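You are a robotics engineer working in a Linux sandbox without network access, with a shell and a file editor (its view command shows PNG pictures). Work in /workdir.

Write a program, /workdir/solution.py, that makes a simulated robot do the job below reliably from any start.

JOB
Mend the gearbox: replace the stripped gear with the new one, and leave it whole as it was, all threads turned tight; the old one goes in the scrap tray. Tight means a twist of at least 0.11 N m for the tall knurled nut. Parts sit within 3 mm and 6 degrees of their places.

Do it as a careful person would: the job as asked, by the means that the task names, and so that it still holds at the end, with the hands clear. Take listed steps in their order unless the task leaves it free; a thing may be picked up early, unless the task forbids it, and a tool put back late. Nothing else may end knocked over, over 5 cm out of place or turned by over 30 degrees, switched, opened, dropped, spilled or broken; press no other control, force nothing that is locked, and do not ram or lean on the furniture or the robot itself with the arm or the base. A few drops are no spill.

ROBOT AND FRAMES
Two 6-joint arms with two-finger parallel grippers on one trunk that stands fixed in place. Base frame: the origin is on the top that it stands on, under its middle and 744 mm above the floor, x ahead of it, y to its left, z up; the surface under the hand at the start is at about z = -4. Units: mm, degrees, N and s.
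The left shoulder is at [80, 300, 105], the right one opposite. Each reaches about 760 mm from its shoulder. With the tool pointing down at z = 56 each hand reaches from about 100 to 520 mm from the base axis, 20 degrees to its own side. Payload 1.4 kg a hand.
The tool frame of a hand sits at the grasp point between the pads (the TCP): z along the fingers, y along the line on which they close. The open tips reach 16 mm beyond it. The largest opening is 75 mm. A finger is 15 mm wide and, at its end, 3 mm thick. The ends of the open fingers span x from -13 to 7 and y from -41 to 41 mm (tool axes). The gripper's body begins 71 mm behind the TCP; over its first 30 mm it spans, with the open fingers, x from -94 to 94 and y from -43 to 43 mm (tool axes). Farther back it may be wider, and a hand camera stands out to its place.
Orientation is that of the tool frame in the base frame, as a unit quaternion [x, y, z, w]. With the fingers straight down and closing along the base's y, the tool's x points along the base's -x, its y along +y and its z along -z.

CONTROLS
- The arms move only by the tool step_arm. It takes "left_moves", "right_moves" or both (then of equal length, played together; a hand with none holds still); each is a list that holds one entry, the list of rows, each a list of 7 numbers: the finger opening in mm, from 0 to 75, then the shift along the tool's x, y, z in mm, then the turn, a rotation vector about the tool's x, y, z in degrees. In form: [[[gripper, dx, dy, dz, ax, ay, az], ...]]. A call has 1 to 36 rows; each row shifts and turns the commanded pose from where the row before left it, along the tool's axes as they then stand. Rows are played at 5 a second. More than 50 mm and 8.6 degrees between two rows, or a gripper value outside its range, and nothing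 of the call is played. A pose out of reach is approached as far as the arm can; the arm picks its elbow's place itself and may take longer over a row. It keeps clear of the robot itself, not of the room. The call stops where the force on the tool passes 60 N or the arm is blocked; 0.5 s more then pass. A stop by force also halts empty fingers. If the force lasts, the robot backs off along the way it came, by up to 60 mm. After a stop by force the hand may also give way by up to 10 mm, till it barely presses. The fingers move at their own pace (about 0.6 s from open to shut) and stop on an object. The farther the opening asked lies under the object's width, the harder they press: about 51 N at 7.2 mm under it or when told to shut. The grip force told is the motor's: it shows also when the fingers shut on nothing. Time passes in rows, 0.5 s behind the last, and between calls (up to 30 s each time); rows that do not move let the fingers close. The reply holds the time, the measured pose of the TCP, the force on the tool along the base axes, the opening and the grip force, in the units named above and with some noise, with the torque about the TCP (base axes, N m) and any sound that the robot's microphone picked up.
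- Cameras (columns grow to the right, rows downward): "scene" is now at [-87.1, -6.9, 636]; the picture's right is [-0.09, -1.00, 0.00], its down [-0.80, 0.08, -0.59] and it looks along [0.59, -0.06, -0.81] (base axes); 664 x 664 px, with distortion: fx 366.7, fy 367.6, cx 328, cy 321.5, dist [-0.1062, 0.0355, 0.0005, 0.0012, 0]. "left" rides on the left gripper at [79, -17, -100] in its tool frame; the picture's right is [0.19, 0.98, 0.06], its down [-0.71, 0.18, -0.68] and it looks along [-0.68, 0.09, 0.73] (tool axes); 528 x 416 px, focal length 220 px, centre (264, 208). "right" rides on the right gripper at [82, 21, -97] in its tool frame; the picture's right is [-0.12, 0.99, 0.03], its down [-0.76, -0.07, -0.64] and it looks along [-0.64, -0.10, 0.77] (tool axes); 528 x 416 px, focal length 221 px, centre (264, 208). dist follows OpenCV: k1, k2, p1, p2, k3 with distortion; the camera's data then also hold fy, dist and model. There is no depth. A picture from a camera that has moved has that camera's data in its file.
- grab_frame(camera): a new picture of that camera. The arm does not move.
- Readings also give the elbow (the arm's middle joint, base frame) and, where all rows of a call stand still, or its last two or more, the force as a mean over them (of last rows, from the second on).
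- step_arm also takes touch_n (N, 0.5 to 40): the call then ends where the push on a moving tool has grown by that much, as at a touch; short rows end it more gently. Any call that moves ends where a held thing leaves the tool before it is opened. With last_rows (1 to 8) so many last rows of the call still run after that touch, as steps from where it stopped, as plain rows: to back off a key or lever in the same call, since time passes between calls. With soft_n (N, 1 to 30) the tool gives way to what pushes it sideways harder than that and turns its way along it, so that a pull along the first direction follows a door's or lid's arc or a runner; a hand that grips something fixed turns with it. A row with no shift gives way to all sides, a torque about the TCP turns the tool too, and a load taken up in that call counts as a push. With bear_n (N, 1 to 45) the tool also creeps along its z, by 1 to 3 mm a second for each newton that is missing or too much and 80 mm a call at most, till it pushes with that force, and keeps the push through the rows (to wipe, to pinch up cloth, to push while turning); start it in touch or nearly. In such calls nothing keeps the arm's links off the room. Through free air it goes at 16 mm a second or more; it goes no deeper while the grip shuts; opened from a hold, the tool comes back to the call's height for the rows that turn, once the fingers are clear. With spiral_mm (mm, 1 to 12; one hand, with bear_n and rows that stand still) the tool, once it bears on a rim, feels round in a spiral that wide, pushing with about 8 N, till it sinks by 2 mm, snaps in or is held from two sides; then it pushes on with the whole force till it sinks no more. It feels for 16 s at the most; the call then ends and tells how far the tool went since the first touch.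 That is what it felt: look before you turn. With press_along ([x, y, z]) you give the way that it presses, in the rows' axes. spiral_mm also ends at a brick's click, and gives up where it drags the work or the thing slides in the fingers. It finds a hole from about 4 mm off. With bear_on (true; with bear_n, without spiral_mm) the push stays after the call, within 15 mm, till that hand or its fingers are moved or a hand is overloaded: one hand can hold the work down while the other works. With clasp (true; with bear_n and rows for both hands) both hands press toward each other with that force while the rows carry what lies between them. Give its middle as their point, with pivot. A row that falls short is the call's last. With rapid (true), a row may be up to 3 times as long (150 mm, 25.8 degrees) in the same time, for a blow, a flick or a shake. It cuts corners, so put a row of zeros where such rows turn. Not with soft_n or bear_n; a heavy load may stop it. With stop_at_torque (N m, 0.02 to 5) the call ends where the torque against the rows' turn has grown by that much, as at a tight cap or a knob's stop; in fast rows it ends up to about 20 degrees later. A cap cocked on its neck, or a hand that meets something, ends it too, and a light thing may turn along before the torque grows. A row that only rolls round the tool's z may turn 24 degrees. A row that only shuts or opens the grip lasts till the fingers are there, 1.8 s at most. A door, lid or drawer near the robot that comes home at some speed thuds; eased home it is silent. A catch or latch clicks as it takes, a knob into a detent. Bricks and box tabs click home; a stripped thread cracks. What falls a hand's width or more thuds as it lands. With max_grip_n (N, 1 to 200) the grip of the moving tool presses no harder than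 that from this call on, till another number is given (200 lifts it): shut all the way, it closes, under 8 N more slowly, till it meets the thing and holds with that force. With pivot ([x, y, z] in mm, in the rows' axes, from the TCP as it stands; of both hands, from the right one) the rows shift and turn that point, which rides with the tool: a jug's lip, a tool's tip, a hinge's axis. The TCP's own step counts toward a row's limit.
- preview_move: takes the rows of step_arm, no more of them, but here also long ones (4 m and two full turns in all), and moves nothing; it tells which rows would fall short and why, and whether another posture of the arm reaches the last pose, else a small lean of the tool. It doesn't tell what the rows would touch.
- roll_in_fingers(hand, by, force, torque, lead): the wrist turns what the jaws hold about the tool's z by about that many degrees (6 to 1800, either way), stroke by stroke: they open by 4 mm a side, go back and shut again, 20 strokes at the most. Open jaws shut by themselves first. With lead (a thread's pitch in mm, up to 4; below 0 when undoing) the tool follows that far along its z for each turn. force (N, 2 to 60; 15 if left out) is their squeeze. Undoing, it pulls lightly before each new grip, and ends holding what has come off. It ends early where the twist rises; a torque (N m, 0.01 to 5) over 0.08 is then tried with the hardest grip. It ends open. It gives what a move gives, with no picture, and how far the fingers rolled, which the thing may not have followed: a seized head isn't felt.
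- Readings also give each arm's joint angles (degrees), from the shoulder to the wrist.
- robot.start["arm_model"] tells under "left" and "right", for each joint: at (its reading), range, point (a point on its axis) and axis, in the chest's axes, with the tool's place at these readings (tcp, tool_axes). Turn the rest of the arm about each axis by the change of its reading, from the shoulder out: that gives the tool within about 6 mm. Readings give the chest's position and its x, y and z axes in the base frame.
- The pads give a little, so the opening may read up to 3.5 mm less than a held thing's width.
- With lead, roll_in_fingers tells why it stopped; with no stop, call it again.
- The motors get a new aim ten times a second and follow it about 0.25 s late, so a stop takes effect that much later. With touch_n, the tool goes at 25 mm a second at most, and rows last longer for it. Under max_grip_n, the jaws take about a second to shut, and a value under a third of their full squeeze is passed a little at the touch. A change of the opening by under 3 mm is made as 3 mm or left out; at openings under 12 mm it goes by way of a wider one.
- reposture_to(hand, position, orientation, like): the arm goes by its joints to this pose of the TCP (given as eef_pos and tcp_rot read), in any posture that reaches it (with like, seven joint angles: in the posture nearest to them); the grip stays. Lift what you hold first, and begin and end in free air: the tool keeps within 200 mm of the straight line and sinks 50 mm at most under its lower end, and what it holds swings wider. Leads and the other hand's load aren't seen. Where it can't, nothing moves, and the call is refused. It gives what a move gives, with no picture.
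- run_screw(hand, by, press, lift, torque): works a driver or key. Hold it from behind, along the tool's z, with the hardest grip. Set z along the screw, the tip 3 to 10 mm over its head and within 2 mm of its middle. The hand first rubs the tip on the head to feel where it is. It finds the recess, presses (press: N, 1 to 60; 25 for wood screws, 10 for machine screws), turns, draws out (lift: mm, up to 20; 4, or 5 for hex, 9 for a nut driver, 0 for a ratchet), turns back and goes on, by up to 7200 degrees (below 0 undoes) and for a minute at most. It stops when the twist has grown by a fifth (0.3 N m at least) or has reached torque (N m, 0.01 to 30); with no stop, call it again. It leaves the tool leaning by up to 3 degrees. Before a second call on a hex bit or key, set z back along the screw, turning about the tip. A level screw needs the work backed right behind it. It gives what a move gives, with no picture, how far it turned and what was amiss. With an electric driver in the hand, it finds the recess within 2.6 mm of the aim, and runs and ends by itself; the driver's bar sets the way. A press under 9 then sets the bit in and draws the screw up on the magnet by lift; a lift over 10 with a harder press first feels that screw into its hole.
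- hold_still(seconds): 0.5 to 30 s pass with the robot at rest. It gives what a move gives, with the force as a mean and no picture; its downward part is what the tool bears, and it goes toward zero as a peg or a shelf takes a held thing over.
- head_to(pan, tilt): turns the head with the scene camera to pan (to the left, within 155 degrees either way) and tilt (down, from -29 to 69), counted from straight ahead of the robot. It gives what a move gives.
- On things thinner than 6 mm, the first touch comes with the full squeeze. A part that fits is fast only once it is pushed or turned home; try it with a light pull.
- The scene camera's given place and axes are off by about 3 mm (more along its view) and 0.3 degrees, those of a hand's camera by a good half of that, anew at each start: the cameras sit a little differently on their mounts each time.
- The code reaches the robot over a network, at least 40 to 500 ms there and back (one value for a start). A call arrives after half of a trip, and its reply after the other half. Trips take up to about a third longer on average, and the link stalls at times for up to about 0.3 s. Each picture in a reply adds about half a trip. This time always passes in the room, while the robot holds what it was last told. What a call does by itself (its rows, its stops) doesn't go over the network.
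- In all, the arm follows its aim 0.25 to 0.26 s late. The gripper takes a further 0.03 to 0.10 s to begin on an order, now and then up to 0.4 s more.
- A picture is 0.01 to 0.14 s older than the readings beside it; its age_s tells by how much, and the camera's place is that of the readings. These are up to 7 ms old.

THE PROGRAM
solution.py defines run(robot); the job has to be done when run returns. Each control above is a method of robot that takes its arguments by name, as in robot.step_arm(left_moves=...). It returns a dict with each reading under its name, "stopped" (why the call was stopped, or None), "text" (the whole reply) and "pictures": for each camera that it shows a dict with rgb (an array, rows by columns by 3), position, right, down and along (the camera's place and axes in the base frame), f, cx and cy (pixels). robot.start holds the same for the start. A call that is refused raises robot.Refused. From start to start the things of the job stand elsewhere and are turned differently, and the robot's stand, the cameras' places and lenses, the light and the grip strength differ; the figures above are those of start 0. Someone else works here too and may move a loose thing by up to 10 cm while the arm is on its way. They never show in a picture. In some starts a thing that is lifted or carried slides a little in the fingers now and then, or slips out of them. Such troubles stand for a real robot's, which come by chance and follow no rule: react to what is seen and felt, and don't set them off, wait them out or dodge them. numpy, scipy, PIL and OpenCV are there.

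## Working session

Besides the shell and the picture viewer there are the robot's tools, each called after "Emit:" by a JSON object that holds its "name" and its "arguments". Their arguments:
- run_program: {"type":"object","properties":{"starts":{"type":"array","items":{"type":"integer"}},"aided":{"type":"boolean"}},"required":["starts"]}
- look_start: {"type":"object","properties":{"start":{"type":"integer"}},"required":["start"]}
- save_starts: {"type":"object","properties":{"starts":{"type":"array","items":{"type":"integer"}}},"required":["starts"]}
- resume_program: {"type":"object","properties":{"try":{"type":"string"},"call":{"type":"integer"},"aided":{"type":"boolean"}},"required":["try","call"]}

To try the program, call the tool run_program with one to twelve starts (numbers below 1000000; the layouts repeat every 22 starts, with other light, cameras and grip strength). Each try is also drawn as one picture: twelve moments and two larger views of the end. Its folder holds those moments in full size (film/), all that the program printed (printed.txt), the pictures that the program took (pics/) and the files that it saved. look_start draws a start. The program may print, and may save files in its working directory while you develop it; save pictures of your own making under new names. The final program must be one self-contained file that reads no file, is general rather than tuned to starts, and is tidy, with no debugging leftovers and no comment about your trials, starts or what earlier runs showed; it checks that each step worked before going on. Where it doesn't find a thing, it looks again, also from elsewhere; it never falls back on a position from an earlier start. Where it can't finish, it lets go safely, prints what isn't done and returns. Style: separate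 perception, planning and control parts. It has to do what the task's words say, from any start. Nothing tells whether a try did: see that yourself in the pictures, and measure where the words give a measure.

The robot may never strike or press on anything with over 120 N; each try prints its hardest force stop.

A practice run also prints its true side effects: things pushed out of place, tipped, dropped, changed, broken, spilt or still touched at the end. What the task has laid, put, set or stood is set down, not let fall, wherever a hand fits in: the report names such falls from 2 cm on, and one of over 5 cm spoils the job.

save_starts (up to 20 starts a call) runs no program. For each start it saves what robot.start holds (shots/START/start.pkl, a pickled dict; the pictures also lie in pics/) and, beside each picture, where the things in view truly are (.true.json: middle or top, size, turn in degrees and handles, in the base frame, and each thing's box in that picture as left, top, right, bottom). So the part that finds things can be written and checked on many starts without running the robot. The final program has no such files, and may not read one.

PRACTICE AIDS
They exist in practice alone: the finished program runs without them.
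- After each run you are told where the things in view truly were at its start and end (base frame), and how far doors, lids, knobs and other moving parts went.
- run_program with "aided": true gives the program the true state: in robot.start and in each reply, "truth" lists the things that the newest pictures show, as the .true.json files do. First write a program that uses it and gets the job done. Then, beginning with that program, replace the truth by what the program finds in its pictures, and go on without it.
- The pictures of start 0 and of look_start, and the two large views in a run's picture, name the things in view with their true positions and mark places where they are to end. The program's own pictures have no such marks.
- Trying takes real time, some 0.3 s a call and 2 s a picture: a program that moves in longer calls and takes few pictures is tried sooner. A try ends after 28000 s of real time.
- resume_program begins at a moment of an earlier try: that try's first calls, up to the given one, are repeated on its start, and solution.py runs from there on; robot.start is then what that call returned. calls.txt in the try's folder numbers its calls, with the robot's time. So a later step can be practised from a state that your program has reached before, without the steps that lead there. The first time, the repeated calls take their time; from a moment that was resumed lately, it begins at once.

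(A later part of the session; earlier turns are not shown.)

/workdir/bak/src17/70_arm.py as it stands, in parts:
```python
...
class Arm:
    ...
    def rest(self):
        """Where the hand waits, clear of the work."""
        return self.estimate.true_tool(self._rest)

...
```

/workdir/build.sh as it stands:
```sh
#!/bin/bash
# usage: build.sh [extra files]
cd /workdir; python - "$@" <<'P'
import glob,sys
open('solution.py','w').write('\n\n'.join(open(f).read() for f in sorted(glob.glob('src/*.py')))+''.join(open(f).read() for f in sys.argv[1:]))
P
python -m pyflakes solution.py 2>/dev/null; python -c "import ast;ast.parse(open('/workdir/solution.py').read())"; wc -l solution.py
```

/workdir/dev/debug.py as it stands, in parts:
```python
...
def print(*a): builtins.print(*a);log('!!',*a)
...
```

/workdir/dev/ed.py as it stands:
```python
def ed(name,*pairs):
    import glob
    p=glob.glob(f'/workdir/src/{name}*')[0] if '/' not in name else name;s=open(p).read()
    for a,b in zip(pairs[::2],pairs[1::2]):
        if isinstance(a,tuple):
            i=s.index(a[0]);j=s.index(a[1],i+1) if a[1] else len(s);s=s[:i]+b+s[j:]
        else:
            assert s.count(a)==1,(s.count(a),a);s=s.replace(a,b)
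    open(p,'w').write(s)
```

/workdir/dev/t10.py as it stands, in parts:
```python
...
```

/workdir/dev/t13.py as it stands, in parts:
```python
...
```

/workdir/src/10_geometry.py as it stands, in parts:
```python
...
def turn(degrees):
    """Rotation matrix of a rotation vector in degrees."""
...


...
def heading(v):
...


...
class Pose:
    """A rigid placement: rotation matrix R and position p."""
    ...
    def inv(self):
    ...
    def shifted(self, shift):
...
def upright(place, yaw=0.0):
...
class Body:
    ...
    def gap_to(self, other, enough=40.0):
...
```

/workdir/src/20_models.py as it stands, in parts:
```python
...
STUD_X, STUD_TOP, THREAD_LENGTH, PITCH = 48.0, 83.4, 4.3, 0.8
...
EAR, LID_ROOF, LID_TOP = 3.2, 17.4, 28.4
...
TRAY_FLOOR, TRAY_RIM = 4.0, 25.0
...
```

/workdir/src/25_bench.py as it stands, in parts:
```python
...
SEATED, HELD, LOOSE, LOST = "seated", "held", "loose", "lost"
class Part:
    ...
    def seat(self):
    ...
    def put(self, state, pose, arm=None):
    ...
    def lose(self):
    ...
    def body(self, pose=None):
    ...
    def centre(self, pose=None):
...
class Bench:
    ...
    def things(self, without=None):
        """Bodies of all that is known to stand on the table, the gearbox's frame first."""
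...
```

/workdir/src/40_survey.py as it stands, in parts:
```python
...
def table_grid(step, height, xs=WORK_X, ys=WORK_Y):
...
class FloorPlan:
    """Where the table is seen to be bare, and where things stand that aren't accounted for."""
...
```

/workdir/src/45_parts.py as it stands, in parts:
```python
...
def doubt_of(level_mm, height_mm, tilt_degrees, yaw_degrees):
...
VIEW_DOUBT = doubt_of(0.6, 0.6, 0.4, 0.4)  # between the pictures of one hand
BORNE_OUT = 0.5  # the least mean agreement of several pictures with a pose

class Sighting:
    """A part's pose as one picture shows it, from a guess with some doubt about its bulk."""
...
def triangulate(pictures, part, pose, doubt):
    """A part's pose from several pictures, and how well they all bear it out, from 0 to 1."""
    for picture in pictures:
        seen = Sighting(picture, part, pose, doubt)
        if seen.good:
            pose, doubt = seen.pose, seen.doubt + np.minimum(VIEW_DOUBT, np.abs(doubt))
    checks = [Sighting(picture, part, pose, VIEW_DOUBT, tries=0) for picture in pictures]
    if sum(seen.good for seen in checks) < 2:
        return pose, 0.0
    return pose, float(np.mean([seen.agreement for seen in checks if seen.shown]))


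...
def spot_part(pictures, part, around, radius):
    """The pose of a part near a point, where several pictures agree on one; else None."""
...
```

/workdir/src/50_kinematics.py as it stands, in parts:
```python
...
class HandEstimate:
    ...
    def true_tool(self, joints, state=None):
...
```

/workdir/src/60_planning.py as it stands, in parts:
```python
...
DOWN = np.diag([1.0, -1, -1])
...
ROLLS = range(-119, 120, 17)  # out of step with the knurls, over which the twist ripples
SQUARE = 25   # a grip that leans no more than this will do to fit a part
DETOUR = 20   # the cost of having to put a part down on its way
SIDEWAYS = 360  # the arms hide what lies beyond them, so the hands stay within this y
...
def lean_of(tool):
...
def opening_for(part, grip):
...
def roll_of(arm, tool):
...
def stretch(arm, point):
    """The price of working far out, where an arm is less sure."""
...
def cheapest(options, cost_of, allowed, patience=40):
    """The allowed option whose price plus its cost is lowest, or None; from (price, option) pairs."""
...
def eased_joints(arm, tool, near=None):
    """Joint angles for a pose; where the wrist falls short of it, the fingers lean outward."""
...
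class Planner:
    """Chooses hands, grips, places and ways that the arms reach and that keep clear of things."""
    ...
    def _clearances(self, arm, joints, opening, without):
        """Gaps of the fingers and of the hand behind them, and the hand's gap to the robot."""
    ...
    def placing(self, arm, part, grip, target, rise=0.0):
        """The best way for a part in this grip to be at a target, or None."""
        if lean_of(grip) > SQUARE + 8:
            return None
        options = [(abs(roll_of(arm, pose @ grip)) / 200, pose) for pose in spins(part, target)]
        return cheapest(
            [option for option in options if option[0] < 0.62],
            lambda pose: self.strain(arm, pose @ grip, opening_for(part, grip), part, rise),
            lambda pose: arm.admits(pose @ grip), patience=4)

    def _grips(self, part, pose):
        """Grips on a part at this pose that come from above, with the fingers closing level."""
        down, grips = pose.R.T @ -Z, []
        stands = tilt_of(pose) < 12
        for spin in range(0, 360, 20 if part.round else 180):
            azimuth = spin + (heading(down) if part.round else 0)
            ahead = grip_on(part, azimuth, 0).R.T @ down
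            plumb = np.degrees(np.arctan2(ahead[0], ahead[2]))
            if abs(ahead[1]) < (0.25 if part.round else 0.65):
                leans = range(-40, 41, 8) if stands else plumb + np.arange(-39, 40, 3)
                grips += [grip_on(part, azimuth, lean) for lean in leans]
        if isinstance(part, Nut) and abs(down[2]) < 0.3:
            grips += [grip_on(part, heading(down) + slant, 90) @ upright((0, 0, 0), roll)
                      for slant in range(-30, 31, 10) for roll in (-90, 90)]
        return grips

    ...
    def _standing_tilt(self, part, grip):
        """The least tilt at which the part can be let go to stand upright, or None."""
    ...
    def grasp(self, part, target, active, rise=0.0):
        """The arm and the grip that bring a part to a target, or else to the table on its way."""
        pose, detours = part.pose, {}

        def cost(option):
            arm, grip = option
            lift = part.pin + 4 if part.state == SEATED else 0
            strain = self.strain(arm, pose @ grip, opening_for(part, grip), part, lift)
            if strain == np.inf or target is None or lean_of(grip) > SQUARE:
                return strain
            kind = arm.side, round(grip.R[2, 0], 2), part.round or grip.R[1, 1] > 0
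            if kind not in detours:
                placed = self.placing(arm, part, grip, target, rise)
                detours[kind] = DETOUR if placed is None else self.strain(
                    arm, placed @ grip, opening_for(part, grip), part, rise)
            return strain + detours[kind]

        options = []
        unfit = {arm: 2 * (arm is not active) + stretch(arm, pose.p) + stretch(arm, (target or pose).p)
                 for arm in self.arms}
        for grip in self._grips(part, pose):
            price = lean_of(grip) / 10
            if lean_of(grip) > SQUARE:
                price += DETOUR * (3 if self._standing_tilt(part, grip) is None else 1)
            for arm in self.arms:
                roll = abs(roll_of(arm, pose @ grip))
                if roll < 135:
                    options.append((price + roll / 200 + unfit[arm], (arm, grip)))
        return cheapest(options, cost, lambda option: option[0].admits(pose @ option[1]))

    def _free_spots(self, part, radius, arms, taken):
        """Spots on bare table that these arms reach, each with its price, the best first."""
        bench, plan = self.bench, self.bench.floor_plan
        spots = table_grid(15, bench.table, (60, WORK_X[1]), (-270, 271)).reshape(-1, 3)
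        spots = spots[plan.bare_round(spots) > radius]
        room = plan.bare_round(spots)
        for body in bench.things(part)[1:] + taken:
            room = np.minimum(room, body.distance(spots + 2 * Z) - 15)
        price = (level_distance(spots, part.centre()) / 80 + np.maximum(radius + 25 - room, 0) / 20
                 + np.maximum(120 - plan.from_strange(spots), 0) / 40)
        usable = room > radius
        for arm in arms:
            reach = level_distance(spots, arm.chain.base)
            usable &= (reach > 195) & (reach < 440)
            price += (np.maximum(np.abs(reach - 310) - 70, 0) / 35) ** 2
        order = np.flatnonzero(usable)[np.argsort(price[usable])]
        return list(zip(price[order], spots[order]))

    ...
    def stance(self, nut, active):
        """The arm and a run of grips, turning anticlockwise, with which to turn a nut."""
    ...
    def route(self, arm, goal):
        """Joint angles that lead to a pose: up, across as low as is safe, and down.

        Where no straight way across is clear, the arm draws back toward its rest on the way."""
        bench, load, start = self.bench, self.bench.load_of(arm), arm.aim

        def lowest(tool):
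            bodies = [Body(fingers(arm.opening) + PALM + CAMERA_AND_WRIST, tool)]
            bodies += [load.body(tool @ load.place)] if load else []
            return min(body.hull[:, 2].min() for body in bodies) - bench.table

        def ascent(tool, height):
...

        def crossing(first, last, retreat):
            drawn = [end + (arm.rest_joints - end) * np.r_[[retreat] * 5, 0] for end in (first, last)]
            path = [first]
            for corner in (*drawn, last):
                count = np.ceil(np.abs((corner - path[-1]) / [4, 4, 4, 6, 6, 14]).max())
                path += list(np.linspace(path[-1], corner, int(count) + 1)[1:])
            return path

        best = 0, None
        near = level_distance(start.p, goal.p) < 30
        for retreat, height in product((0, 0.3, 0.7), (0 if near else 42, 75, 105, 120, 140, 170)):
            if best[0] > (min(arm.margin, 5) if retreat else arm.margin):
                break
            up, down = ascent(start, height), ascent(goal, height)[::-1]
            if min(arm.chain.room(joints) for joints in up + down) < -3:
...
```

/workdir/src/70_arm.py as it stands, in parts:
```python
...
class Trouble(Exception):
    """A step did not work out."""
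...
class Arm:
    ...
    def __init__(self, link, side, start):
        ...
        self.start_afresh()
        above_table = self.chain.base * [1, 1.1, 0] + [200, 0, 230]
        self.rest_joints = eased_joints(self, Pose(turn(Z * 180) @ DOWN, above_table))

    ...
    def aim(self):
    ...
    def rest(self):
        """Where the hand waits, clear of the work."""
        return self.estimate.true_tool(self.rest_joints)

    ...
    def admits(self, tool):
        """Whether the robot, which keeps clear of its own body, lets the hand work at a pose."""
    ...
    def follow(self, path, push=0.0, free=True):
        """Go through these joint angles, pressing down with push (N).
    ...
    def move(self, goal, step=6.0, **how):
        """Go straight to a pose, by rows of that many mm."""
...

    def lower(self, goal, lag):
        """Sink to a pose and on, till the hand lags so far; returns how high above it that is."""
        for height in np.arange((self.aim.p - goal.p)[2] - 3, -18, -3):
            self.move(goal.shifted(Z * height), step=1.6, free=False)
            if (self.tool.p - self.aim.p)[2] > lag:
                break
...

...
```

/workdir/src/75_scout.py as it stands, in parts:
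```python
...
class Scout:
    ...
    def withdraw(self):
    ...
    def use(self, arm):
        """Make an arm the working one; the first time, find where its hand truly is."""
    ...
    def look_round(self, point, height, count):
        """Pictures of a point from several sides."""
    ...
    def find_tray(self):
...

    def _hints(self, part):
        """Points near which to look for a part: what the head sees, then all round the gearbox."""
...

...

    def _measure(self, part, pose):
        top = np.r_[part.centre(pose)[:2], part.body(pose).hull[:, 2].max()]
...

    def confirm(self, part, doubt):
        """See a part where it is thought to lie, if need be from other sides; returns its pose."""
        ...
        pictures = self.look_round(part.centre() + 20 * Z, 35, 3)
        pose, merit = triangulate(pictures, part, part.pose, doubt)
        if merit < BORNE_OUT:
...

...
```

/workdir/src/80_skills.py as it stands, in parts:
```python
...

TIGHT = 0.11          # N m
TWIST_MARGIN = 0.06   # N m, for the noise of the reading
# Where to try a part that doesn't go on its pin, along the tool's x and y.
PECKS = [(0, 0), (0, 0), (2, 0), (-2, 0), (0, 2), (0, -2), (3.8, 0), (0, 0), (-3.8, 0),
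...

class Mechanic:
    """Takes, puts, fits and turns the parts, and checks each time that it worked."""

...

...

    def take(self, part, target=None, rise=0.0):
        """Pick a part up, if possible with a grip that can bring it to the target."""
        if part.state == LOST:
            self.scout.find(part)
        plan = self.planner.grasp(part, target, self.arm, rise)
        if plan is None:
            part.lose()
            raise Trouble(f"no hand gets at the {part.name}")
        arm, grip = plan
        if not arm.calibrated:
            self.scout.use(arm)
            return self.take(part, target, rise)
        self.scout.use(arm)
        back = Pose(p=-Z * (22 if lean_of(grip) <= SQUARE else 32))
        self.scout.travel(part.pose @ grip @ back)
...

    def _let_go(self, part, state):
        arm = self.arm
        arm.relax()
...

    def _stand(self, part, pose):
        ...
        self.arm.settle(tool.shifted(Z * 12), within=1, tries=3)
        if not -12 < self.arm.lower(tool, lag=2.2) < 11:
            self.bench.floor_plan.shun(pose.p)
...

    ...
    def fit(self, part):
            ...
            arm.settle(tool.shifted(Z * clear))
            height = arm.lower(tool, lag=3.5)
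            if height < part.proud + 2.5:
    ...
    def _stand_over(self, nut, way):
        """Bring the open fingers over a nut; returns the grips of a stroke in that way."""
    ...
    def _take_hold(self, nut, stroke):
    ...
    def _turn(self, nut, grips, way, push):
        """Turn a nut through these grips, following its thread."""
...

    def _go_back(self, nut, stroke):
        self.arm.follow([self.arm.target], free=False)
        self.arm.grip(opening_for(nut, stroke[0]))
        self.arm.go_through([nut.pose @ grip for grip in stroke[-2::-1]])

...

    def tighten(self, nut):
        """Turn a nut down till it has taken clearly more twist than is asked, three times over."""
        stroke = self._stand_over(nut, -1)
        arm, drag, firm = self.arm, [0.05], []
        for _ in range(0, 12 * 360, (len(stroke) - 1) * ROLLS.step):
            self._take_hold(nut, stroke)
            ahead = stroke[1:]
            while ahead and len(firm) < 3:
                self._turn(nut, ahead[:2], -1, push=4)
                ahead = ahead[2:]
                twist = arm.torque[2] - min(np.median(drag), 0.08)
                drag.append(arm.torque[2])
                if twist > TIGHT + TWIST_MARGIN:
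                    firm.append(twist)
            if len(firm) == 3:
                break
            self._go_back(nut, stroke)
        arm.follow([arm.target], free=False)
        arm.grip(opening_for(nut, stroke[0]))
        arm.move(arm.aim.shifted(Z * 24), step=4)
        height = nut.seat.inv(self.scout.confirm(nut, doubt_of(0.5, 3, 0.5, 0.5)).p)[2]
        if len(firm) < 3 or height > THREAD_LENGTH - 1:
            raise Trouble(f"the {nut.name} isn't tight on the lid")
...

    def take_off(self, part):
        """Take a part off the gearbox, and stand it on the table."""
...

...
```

```bash
cd /workdir/dev && cat > e.py <<'E'
from ed import ed
ed('45','BORNE_OUT = 0.5  # the least mean agreement of several pictures with a pose','BORNE_OUT = 0.48  # how well several pictures have to agree with a pose',
'''    return pose, float(np.mean([seen.agreement for seen in checks if seen.shown]))
''','''    agreements = [seen.agreement for seen in checks if seen.shown]
    return pose, 0.75 * np.mean(agreements) + 0.25 * min(agreements)
''','''    for picture in pictures:
        seen = Sighting(picture, part, pose, doubt)
        if seen.good:
            pose, doubt = seen.pose, seen.doubt + np.minimum(VIEW_DOUBT, np.abs(doubt))
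''','''    drift = np.minimum(VIEW_DOUBT, doubt)
    for picture in pictures:
        seen = Sighting(picture, part, pose, doubt)
        if seen.good:
            pose, doubt = seen.pose, seen.doubt + drift
''')
ed('70','[200, 0, 230]','[165, 0, 230]','[1, 1.1, 0]','[1, 1.08, 0]',
'''    def lower(self, goal, lag):
        """Sink to a pose and on, till the hand lags so far; returns how high above it that is."""''',
'''    def lower(self, goal):
        """Sink to a pose and on, till the hand is held back; returns how high above it that is."""''','[2] > lag:','[2] > 3.4:')
ed('80','lower(tool, lag=2.2)','lower(tool)','lower(tool, lag=3.5)','lower(tool)','''        return None

    def _let_go''','''
    def _let_go''',
'''        if part.state == LOST:
            self.scout.find(part)
        plan = self.planner.grasp(part, target, self.arm, rise)
        if plan is None:
            part.lose()
            raise Trouble(f"no hand gets at the {part.name}")
        arm, grip = plan
        if not arm.calibrated:
            self.scout.use(arm)
            return self.take(part, target, rise)
        self.scout.use(arm)
''','''        self.scout.find(part)
        arm, grip = self._choose_hand(part, target, rise)
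''','''    def take(self, part''','''    def _choose_hand(self, part, target, rise):
        """Put the best arm to work. A plan made before its hand was calibrated is made anew."""
        plan = self.planner.grasp(part, target, self.arm, rise)
        if plan is None:
            part.lose()
            raise Trouble(f"no hand gets at the {part.name}")
        sure = plan[0].calibrated
        self.scout.use(plan[0])
        return plan if sure else self._choose_hand(part, target, rise)

    def take(self, part''',
'''        if part.state == LOST:
            self.scout.find(part)
        if part.state == SEATED:
            return''','''        self.scout.find(part)
        if part.state == SEATED:
            return''',
'''        if part.state == LOST:
            self.scout.find(part)
        if part.state == SEATED and isinstance''','''        self.scout.find(part)
        if part.state == SEATED and isinstance''',
'''            if part.state == LOST:
                self.scout.find(part)
''','''            self.scout.find(part)
''',
('''    def tighten(''','''    def take_off'''),'''    def tighten(self, nut):
        """Turn a nut down till it has clearly taken more twist than is asked."""
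        stroke = self._stand_over(nut, -1)
        arm, gauge = self.arm, TwistGauge()
        for _ in range(0, 12 * 360, (len(stroke) - 1) * ROLLS.step):
            self._take_hold(nut, stroke)
            ahead = stroke[1:]
            while ahead and not gauge.tight:
                self._turn(nut, ahead[:2], -1, push=4)
                gauge.note(arm.torque[2])
                ahead = ahead[2:]
            if gauge.tight:
                break
            self._go_back(nut, stroke)
        self._release(nut, stroke)
        arm.move(arm.aim.shifted(Z * 24), step=4)
        height = nut.seat.inv(self.scout.confirm(nut, doubt_of(0.5, 3, 0.5, 0.5)).p)[2]
        if not gauge.tight or height > THREAD_LENGTH - 1:
            raise Trouble(f"the {nut.name} isn't tight on the lid")
        print(f"The {nut.name} is tight, at {np.median(gauge.firm):.2f} N m.")

''',
'''    def _go_back(self, nut, stroke):
        self.arm.follow([self.arm.target], free=False)
        self.arm.grip(opening_for(nut, stroke[0]))
''','''    def _release(self, nut, stroke):
        self.arm.follow([self.arm.target], free=False)
        self.arm.grip(opening_for(nut, stroke[0]))

    def _go_back(self, nut, stroke):
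        self._release(nut, stroke)
''',
('TIGHT = 0.11','# Where to try'),'',
'''class Mechanic:''','''class TwistGauge:
    """Tells a nut's twist from the wrist's own drag and from the noise of the readings."""

    TIGHT, NOISE = 0.11, 0.06  # N m

    def __init__(self):
        self.readings, self.firm = [0.05], []

    def note(self, torque):
        twist = torque - min(np.median(self.readings), 0.08)
        self.readings.append(torque)
        if twist > self.TIGHT + self.NOISE:
            self.firm.append(twist)

    @property
    def tight(self):
        return len(self.firm) >= 3 or max(self.firm, default=0) > 3 * self.TIGHT


class Mechanic:''')
ed('75',('    def _hints(','    def _measure'),'''    def _specks(self, part):
        """Points at which the head's camera sees something that may be this part."""
        bench = self.bench
        self.withdraw()
        picture = self.link.picture("scene")
        bench.tray = find_tray(picture, bench.table) or bench.tray
        specks = FloorPlan(picture, bench.table, bench.things() + [bench.stand]).specks(part)
        return [speck + 10 * Z for speck in specks
                if -80 < speck[0] < 600 and abs(speck[1]) < SIDEWAYS]

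    def _hints(self, part):
        """Points near which to look for a part: what the head sees, then what is hidden from it."""
        bench = self.bench
        yield from self._specks(part)[:1]
        specks = self._specks(part)
        yield from specks[:2]
        yield np.r_[part.centre()[:2], bench.table + 25]
        yield bench.lid.seat(Z * LID_TOP)
        yield from specks[2:5]
        yield from bench.gearbox([(-60, -75, 25), (100, 0, 25), (0, 105, 25), (-130, 105, 25),
                                  (-180, -75, 25)])
        yield bench.tray.pose(Z * TRAY_RIM)
        yield from table_grid(130, bench.table + 10, (110, 380), (-130, 140)).reshape(-1, 3)

    def find(self, part):
        """Search for a part whose place isn't known, and measure from close by how it lies."""
        if part.state != LOST:
            return
        for point in self._hints(part):
            pose = spot_part(self.look_round(point, 85, 3), part, point, 110)
            if pose is not None and self._measure(part, pose):
                return
        raise Trouble(f"the {part.name} isn't to be found")

''','triangulate(pictures, part, part.pose, doubt)','triangulate(pictures, part, part.pose, doubt + doubt_of(1, 2.5, 0, 0))')
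ed('60','''    def _grips(self, part, pose):''','''    def _grips(self, part, pose, step=20):''','range(0, 360, 20 if part.round else 180)','range(0, 360, step if part.round else 180)',
('''        options = []
        unfit = ''','    def _free_spots'),'''        unfit = {arm: 2 * (arm is not active) + stretch(arm, pose.p)
                 + stretch(arm, (target or pose).p) for arm in self.arms}

        def options(step):
            for grip in self._grips(part, pose, step):
                price = lean_of(grip) / 10
                if lean_of(grip) > SQUARE:
                    price += DETOUR * (3 if self._standing_tilt(part, grip) is None else 1)
                for arm in self.arms:
                    roll = abs(roll_of(arm, pose @ grip))
                    if roll < 135:
                        yield price + roll / 200 + unfit[arm], (arm, grip)

        def allowed(option):
            return option[0].admits(pose @ option[1])

        return cheapest(options(20), cost, allowed) or cheapest(options(6), cost, allowed)

''')
E
python e.py; cat > t14.py <<'E'
from lib import *
import time
run='020_start54';V=views(run);i=[k for k,v in enumerate(V) if v['n']<=217][-1]
_,B=scene(V[i],run);arms=arms_for(run,i);pl=Planner(B,arms);a=arms[0];print(a.rest_joints,a.rest.p,pl._clearances(a,a.rest_joints,75,None))
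N=B.nuts[0];st=pl.stance(N,a);goal=(N.pose@st[1][0]).shifted(Z*22)
r=pl.route(a,goal);print(r and [round(min(pl._clearances(a,q,75,None))) for q in r])
r=pl.route(a,a.rest);print(r and [round(min(pl._clearances(a,q,75,None))) for q in r])
run='020_start58';V=views(run);i=[k for k,v in enumerate(V) if v['n']<=222][-1]
_,B=scene(V[i],run);arms=arms_for(run,i);pl=Planner(B,arms);a=arms[0];G=B.new_gear
for a_ in arms:a_.calibrated=True
for p in B.nuts+[B.lid]:p.lose()
for y in range(180,-181,-30):
    s=''
    for x in range(-60,151,30):
        G.put(LOOSE,upright((x,y,B.table)))
        if B.stand.gap_to(G.body())<3: s+='  ##  ';continue
        g=pl.grasp(G,None,a,20)
        if g:
            A=g[0];A.target=A.joints=A.rest_joints;A.opening=28;T=(G.pose@g[1]).shifted(Z*22);ok=pl.route(A,T) is not None
            A.target=A.joints=eased_joints(A,T);ok2=pl.route(A,Pose(turn(Z*heading(A.chain.base-G.seat.p))@DOWN,G.seat.p+60*Z)) is not None
        s+=' %s%02.0f%s%s'%(g[0].side[0],lean_of(g[1]),' !'[not ok],' ?'[not ok2]) if g else '  --  '
    print('%5d'%y,s,flush=True)
E
timeout 570 python t14.py
```

```text
[ -5.85 -25.64  98.95  86.14  90.85  -5.99] [221.81 325.96 223.7 ] (40.0, 40.0, np.float64(34.03603014402239))
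[29, 30, 29, 30, 30, 30, 33, 36, 26, 16, 12, 5, 3, 14, 22, 31, 40, 40, 40, 40, 40, 40, 40, 40, 40, 40, 40, 40, 40, 40, 40, 40, 40, 40, 40, 40, 40, 40, 40, 31, 17, 17]
[29, 30, 29, 30, 30, 30, 33, 36, 26, 16, 12, 5, 3, 14, 22, 31, 40, 40, 40, 40, 40, 40, 40, 40, 40, 40, 40, 40, 39, 37, 36, 34, 33, 33, 33, 33, 34, 35, 37, 39, 40, 40, 34, 34, 34]
  180  l00   l00    ##    ##    ##    ##    ##   l00  
  150  l00!? l00   l00   l08   l08   l00   l00   l08  
  120  l08!? l00!? l00   l00   l00   l00   l08   l08  
   90  l00!? l16!? l32!? l16   l00   l00   l08   l00  
   60  l40!?  ##    ##    ##   l40   r00   l00   l00  
   30   --    ##    ##    ##    ##   r08   l00   l00  
    0   ##    ##    ##    ##    ##   l16   l00   l00  
  -30   --    ##    ##    ##    ##   l08   l08   l00  
  -60  r40!?  ##    ##    ##   l40   l00   l00   l00  
  -90  r00!? r16!? r32!? l16   l00   l00   l00   l00  
 -120  l08   l08   l00   l08   l00   l00   l00   l00  
 -150  r00!? r00!? r00   l00   l00   l00   l00   l00  
 -180  r00 ? r00    ##    ##    ##    ##    ##   r00  
```

```bash
cd /workdir/dev && cat > e.py <<'E'
from ed import ed
ed('60',('''        def crossing(''','''            path = [first]'''),'''        def crossing(first, last, retreat):
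            drawn = [end + (arm.tucked - end) * [0, 1, 1, 1, 1, 0] * retreat for end in (first, last)]
''','(0, 0.3, 0.7)','(0, 0.4, 1)','the arm draws back toward its rest on the way','the arm draws in to swing round')
ed('70','''        above_table = self.chain.base * [1, 1.08, 0] + [165, 0, 230]
        self.rest_joints = eased_joints(self, Pose(turn(Z * 180) @ DOWN, above_table))
''','''        overhead = Pose(turn(Z * 180) @ DOWN, self.chain.base * [1, 1.08, 0] + 230 * Z)
        self._rest, self.tucked = (eased_joints(self, overhead.shifted(X * reach))
                                   for reach in (190, 125))
''','self.estimate.true_tool(self.rest_joints)','self.estimate.true_tool(self._rest)')
ed('/workdir/dev/lib.py','a.rest_joints','a._rest')
E
python e.py; sed -i 's/rest_joints/_rest/g; s/range(180,-181,-30)/range(180,59,-30)/; s/range(-60,151,30)/range(-60,61,30)/' t14.py; sed -i 's/print(a._rest,/print(a.tucked,pl._clearances(a,a.tucked,75,None),/' t14.py; timeout 570 python t14.py; python t13.py; python t10.py
```

```text
[ -5.55 -38.76 105.24  86.15  92.44  -6.13] (40.0, 40.0, np.float64(29.21235963098306)) [246.6  326.19 223.62] (40.0, 40.0, np.float64(33.80977906762274))
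[29, 30, 29, 30, 30, 30, 33, 36, 40, 40, 40, 31, 27, 20, 14, 8, 16, 24, 31, 39, 40, 40, 40, 40, 40, 40, 40, 40, 40, 40, 40, 40, 40, 40, 40, 31, 17, 17]
[29, 30, 29, 30, 32, 34, 40, 27, 21, 12, 5, 14, 25, 33, 40, 40, 40, 40, 39, 37, 36, 34, 33, 31, 31, 30, 29, 29, 29, 30, 30, 31, 32, 33, 35, 37, 39, 40, 40, 40, 34, 34, 34, 34, 34]
  180  l00   l00    ##    ##    ##  
  150  l00   l00   l00   l08   l08  
  120  l08   l00   l00   l00   l00  
   90  l00!  l16!  l32   l16   l00  
   60  l40    ##    ##    ##   l40  
019_start8 left 0 2.2 max 0.2
019_start8 right 0 2.1 max 0.2
019_start11 left 0 1.8 max 0.6
019_start11 right 0 2.3 max 0.7
019_start37 left 0 2.8 max 0.6
019_start37 right 0 2.6 max 0.3
019_start41 left 0 2.8 max 0.4
019_start41 right 0 3.9 max 1.3
019_start36 left 0 3.5 max 0.6
019_start36 right 0 2.6 max 0.5
0 [326.76  99.62 100.95] [ 325.75 -124.26   25.59] 3 105 16 13 [11, 7, 6, 8, 0, 14, 24, 14, 3, 4]
60 [326.76  99.62 100.95] [ 325.75 -124.26   25.59] 3 105 2 11 [40, 40, 40, 40, 39, 30, 40, 40, 30, 20]
120 [326.76  99.62 100.95] [ 325.75 -124.26   25.59] 3 105 2 7 [40, 40, 40, 40, 40, 40, 40, 40, 19, 0]
True
left 3.0327387241600348 1.9944684893480116
```

```bash
cd /workdir && ./build.sh && cp -r src bak/src21 && cat src/30_vision.py && awk 'length>101' solution.py | wc -l
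```

```text
2205 solution.py
# =====================================================================================
# Perception: cameras and edges
# =====================================================================================


class Picture:
    """A picture with its lens and the pose of its camera."""

    def __init__(self, data):
        self.rgb = np.ascontiguousarray(data["rgb"], np.uint8)
        self.tone = np.sqrt(self.rgb.astype(np.float32) + 8) * 20
        self.size = np.array(self.rgb.shape[1::-1])
        self.focal = np.array([data["f"], data.get("fy", data["f"])], float)
        self.centre = np.array([data["cx"], data["cy"]], float) - 0.5
        self.dist = np.array(data.get("dist", np.zeros(5)), float)
        axes = np.array([data["right"], data["down"], data["along"]], float).T
        self.pose = Pose(Rotation.from_matrix(axes).as_matrix(), data["position"])
        self.hands = []  # bodies of the robot that may be in the way
        self._edge_maps = None

    def project(self, points, pose=None):
        pose = pose or self.pose
        local = (np.asarray(points, float) - pose.p) @ pose.R
        xy = local[..., :2] / np.maximum(local[..., 2:], 1e-3)
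        if self.dist.any():
            k1, k2, p1, p2, k3 = self.dist
            x, y = np.moveaxis(np.clip(xy, -3, 3), -1, 0)
            r2 = x * x + y * y
            gain = 1 + r2 * (k1 + r2 * (k2 + r2 * k3))
            xy = np.stack([x * gain + 2 * p1 * x * y + p2 * (r2 + 2 * x * x),
                           y * gain + 2 * p2 * x * y + p1 * (r2 + 2 * y * y)], -1)
        return xy * self.focal + self.centre

    def rays(self, pixels):
        xy = (np.asarray(pixels, float).reshape(-1, 2) - self.centre) / self.focal
        if self.dist.any():
            xy = cv2.undistortPoints(xy[:, None], np.eye(3), self.dist)[:, 0]
        return unit(np.c_[xy, np.ones(len(xy))] @ self.pose.R.T)

    def on_level(self, pixels, height):
        """Where the pixels' rays meet the level plane at that height."""
        rays = self.rays(pixels)
        return self.pose.p + rays * (height - self.pose.p[2]) / np.minimum(rays[:, 2:], -1e-3)

    def shows(self, pixels, border=4):
        return ((pixels >= border) & (pixels <= self.size - 1 - border)).all(-1)

    def sample(self, pixels, image=None):
        """Values of an image of this size (the tone by default) at any array of pixels."""
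        image = self.tone if image is None else image
        flat = np.clip(pixels, -1e4, 1e4).astype(np.float32).reshape(-1, 2)
        grid = np.resize(flat, (len(flat) // 1024 + 1, 1024, 2))
        values = cv2.remap(image, grid, None, cv2.INTER_LINEAR, borderMode=cv2.BORDER_REPLICATE)
        tail = image.shape[2:]
        return values.reshape(-1, *tail)[:len(flat)].reshape(pixels.shape[:-1] + tail)

    def edge_distance(self, pixels, across):
        """Pixels from each place to the nearest edge that faces the given way."""
        if self._edge_maps is None:
            self._edge_maps = self._map_edges()
        facing = np.round(np.arctan2(across[..., 1], across[..., 0]) * 12 / np.pi).astype(int) % 12
        at = np.clip(np.round(pixels), 0, self.size - 1).astype(int)
        return self._edge_maps[facing, at[..., 1], at[..., 0]]

    def _map_edges(self):
        smooth = cv2.GaussianBlur(self.tone, (0, 0), 0.7)
        dx, dy = cv2.Sobel(smooth, cv2.CV_32F, 1, 0), cv2.Sobel(smooth, cv2.CV_32F, 0, 1)
        edges = cv2.Canny(dx.astype(np.int16), dy.astype(np.int16), 22, 45, L2gradient=True) > 0
        facing = np.degrees(np.arctan2(2 * (dx * dy).sum(2), (dx * dx - dy * dy).sum(2))) / 2
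        maps = np.array([
            cv2.distanceTransform(np.uint8(~edges | (np.abs(wrap(facing - 15 * k, 180)) > 18)),
                                  cv2.DIST_L2, 3) for k in range(12)])
        maps[:, [0, -1]] = maps[:, :, [0, -1]] = 6
        return np.minimum(maps, 99)


class Outline:
    """The visible edges of some bodies in a picture, and where the picture has them."""

    STEP = 0.5

    def __init__(self, picture, bodies, screens=(), margin=1.5):
        self.picture = picture
        eye = picture.pose.p
        points, tangents = map(np.vstack, zip(*(body.edges(eye) for body in bodies)))
        index = np.flatnonzero(picture.shows(picture.project(points)))
        for body in bodies:
            index = index[~body.hides(eye, points[index])]
        for body in screens:
            index = index[~body.hides(eye, points[index], margin)]
        self.index, self.points = index, points[index]
        self.pixels = picture.project(self.points)
        self.along = unit(picture.project(self.points + 0.1 * tangents[index]) - self.pixels)
        self.across = self.along[:, ::-1] * [1, -1]
        self.found = self.pixels
        self.weight = np.zeros(len(index))

    def __len__(self):
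        return len(self.index)

    def strength(self, reach):
        """Offsets across the edges, and how strong an edge of that direction lies at each."""
        offsets = np.arange(-reach - 1, reach + 1.01, self.STEP)
        line = self.pixels[:, None] + offsets[:, None] * self.across[:, None]
        lanes = [self.picture.sample(line + side * self.along[:, None]) for side in (-1, 0, 1)]
        tone = sum(lanes) / 3
        rise = np.linalg.norm(tone[:, 2:] - tone[:, :-2], axis=2)
        drift = np.linalg.norm(lanes[2] - lanes[0], axis=2)[:, 1:-1] / 2
        return offsets[1:-1], rise, rise > 1.5 * drift

    def match(self, reach):
        """Find the likeliest edge within reach (pixels) of each point."""
        if not len(self):
            return self
        offsets, rise, aligned = self.strength(reach)
        before, here, after = rise[:, :-2], rise[:, 1:-1], rise[:, 2:]
        strongest_near = ndimage.maximum_filter1d(rise, 9, axis=1)[:, 1:-1]
        peak = (here >= before) & (here > after) & (here > 6) & aligned[:, 1:-1]
        peak &= here > 0.35 * strongest_near
        merit = peak * here / (here + 25) * np.exp(-(offsets[1:-1] / reach) ** 2)
        best = np.arange(len(self)), merit.argmax(1)
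        curve = np.minimum(before[best] - 2 * here[best] + after[best], -1e-6)
        fine = np.clip(0.5 * (before[best] - after[best]) / curve, -1, 1) * self.STEP
        self.found = self.pixels + (offsets[1:-1][best[1]] + fine)[:, None] * self.across
        self.weight = peak[best] * here[best] / (here[best] + 15)
        return self

    def misfit(self, pixels):
        """How far across its edge each of these pixels lies from what was found."""
        return ((pixels - self.found) * self.across).sum(-1)

    def agreement(self, within=0.8):
        """Share of the points that lie on an edge of the picture."""
        good = (self.weight > 0) & (np.abs(self.misfit(self.pixels)) < within)
        return float(good.mean()) if len(self) else 0.0


def seek(outline, pivot, spread, count):
    """Random search for the small rigid motion that lays an outline on the picture's edges.

    The motion is a shift and a turn about the pivot; spread times a unit normal vector is a
    likely one."""
    picture, rng = outline.picture, np.random.default_rng(len(outline))
    pick = rng.permutation(len(outline))[:220]
    arms, across = outline.points[pick] - pivot, outline.across[pick]

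    def pixels(draws):
        motion = draws @ spread.T
        turns = Rotation.from_rotvec(motion[:, 3:], degrees=True).as_matrix()
        return picture.project(arms @ turns.transpose(0, 2, 1) + pivot + motion[:, None, :3])

    size = spread.shape[1]
    slopes = (pixels(np.eye(size) * 0.01) - outline.pixels[pick]).reshape(size, -1) * 100
    power, ways = np.linalg.eigh(slopes @ slopes.T / len(pick))
    draws = rng.normal(size=(count * 2, size))
    draws[0] = 0
    blur = np.clip(np.sqrt(power[-1]) / 3, 2, 8)
    while True:
        score = np.mean(1 / (1 + (picture.edge_distance(pixels(draws), across) / blur) ** 2), 1)
        best = draws[np.argsort(0.002 * (draws ** 2).sum(1) - score)[:count // 30]]
        if blur < 1.3:
            return spread @ best[0]
        blur *= 0.78
        jitter = ways / np.sqrt(4 + 2 * np.maximum(power, 0) / blur ** 2)
        draws = np.repeat(best, 20, 0)
        draws = np.vstack([best, draws + rng.normal(size=draws.shape) @ jitter.T])


def solve_step(outline, pixels_of, values, prior_pull, prior_weight, softness):
    """One robust Gauss-Newton step on matched edges; also returns the edges' information."""
    misfit = outline.misfit(pixels_of(values))
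    slopes = np.array([(outline.misfit(pixels_of(values + 0.01 * way)) - misfit) * 100
                       for way in np.eye(len(values))]).T
    weight = outline.weight / (1 + (misfit / softness) ** 2) ** 2 / max(softness, 0.7) ** 2
    information = slopes.T @ (weight[:, None] * slopes)
    step = np.linalg.solve(information + prior_weight, prior_pull - slopes.T @ (weight * misfit))
    return values + step, information


def fit_motion(picture, outline_at, pivot, spread, start=None, reaches=(3, 2.5, 2, 1.5)):
    """Refine the rigid motion of an outline about a pivot; outline_at(motion) draws it afresh.

    Returns the motion, the last outline and the motion's covariance."""
    size = spread.shape[1]
    draw = np.zeros(size) if start is None else np.linalg.lstsq(spread, start, rcond=None)[0]
    information = np.zeros((size, size))
    for reach in reaches:
        outline = outline_at(about(pivot, spread @ draw)).match(reach)
        if len(outline) < 6:
            break
        rest = about(pivot, spread @ draw).inv(outline.points)
        for _ in range(3):
            draw, information = solve_step(
                outline, lambda d: picture.project(about(pivot, spread @ d)(rest)),
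                draw, -draw, np.eye(size), 0.45 * reach)
    covariance = spread @ np.linalg.inv(information + np.eye(size)) @ spread.T
    return spread @ draw, outline_at(about(pivot, spread @ draw)).match(1.5), covariance


def locate(picture, outline_at, pivot, spread, count=900, slack=1.0):
    """Search for an outline's motion, then refine it; returns what fit_motion does.

    With more slack the result leans less on the guess."""
    outline = outline_at(Pose())
    start = seek(outline, pivot, spread, count) if count and len(outline) >= 12 else None
    return fit_motion(picture, outline_at, pivot, spread * slack, start)


def scan(picture, body, attitudes, pivot, places_for, blur, keep):
    """The few poses, well apart, at which a body's edges fall nearest to the picture's.

    Each attitude is tried with the body's pivot at each of places_for(attitude)."""
    found = []
    for attitude in attitudes:
        places = places_for(attitude)
        tiles = np.floor(picture.project(places) / (0.4 * picture.focal)) @ [1, 1000]
        for tile in np.unique(tiles):
            group = places[tiles == tile]
            middle = group.mean(0)
            outline = Outline(picture, [body.at(Pose(attitude, middle - attitude @ pivot))])
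            if len(outline) < 20:
                continue
            pick = np.linspace(0, len(outline) - 1, min(len(outline) // 2, 90)).astype(int)
            pixels = picture.project(group[:, None] + (outline.points[pick] - middle))
            away = picture.edge_distance(pixels, outline.across[pick])
            score = np.mean(1 / (1 + (away / blur) ** 2), 1)
            found += [(score[k], group[k], attitude) for k in np.argsort(-score)[:6]]
    chosen = []
    for _, place, attitude in sorted(found, key=lambda entry: -entry[0]):
        if sum(np.linalg.norm(place - other) < 18 for other, _ in chosen) < 3 and not any(
                attitude is other and np.linalg.norm(place - at) < 18 for at, other in chosen):
            chosen.append((place, attitude))
        if len(chosen) == keep:
            break
    return [Pose(attitude, place - attitude @ pivot) for place, attitude in chosen]
3
```

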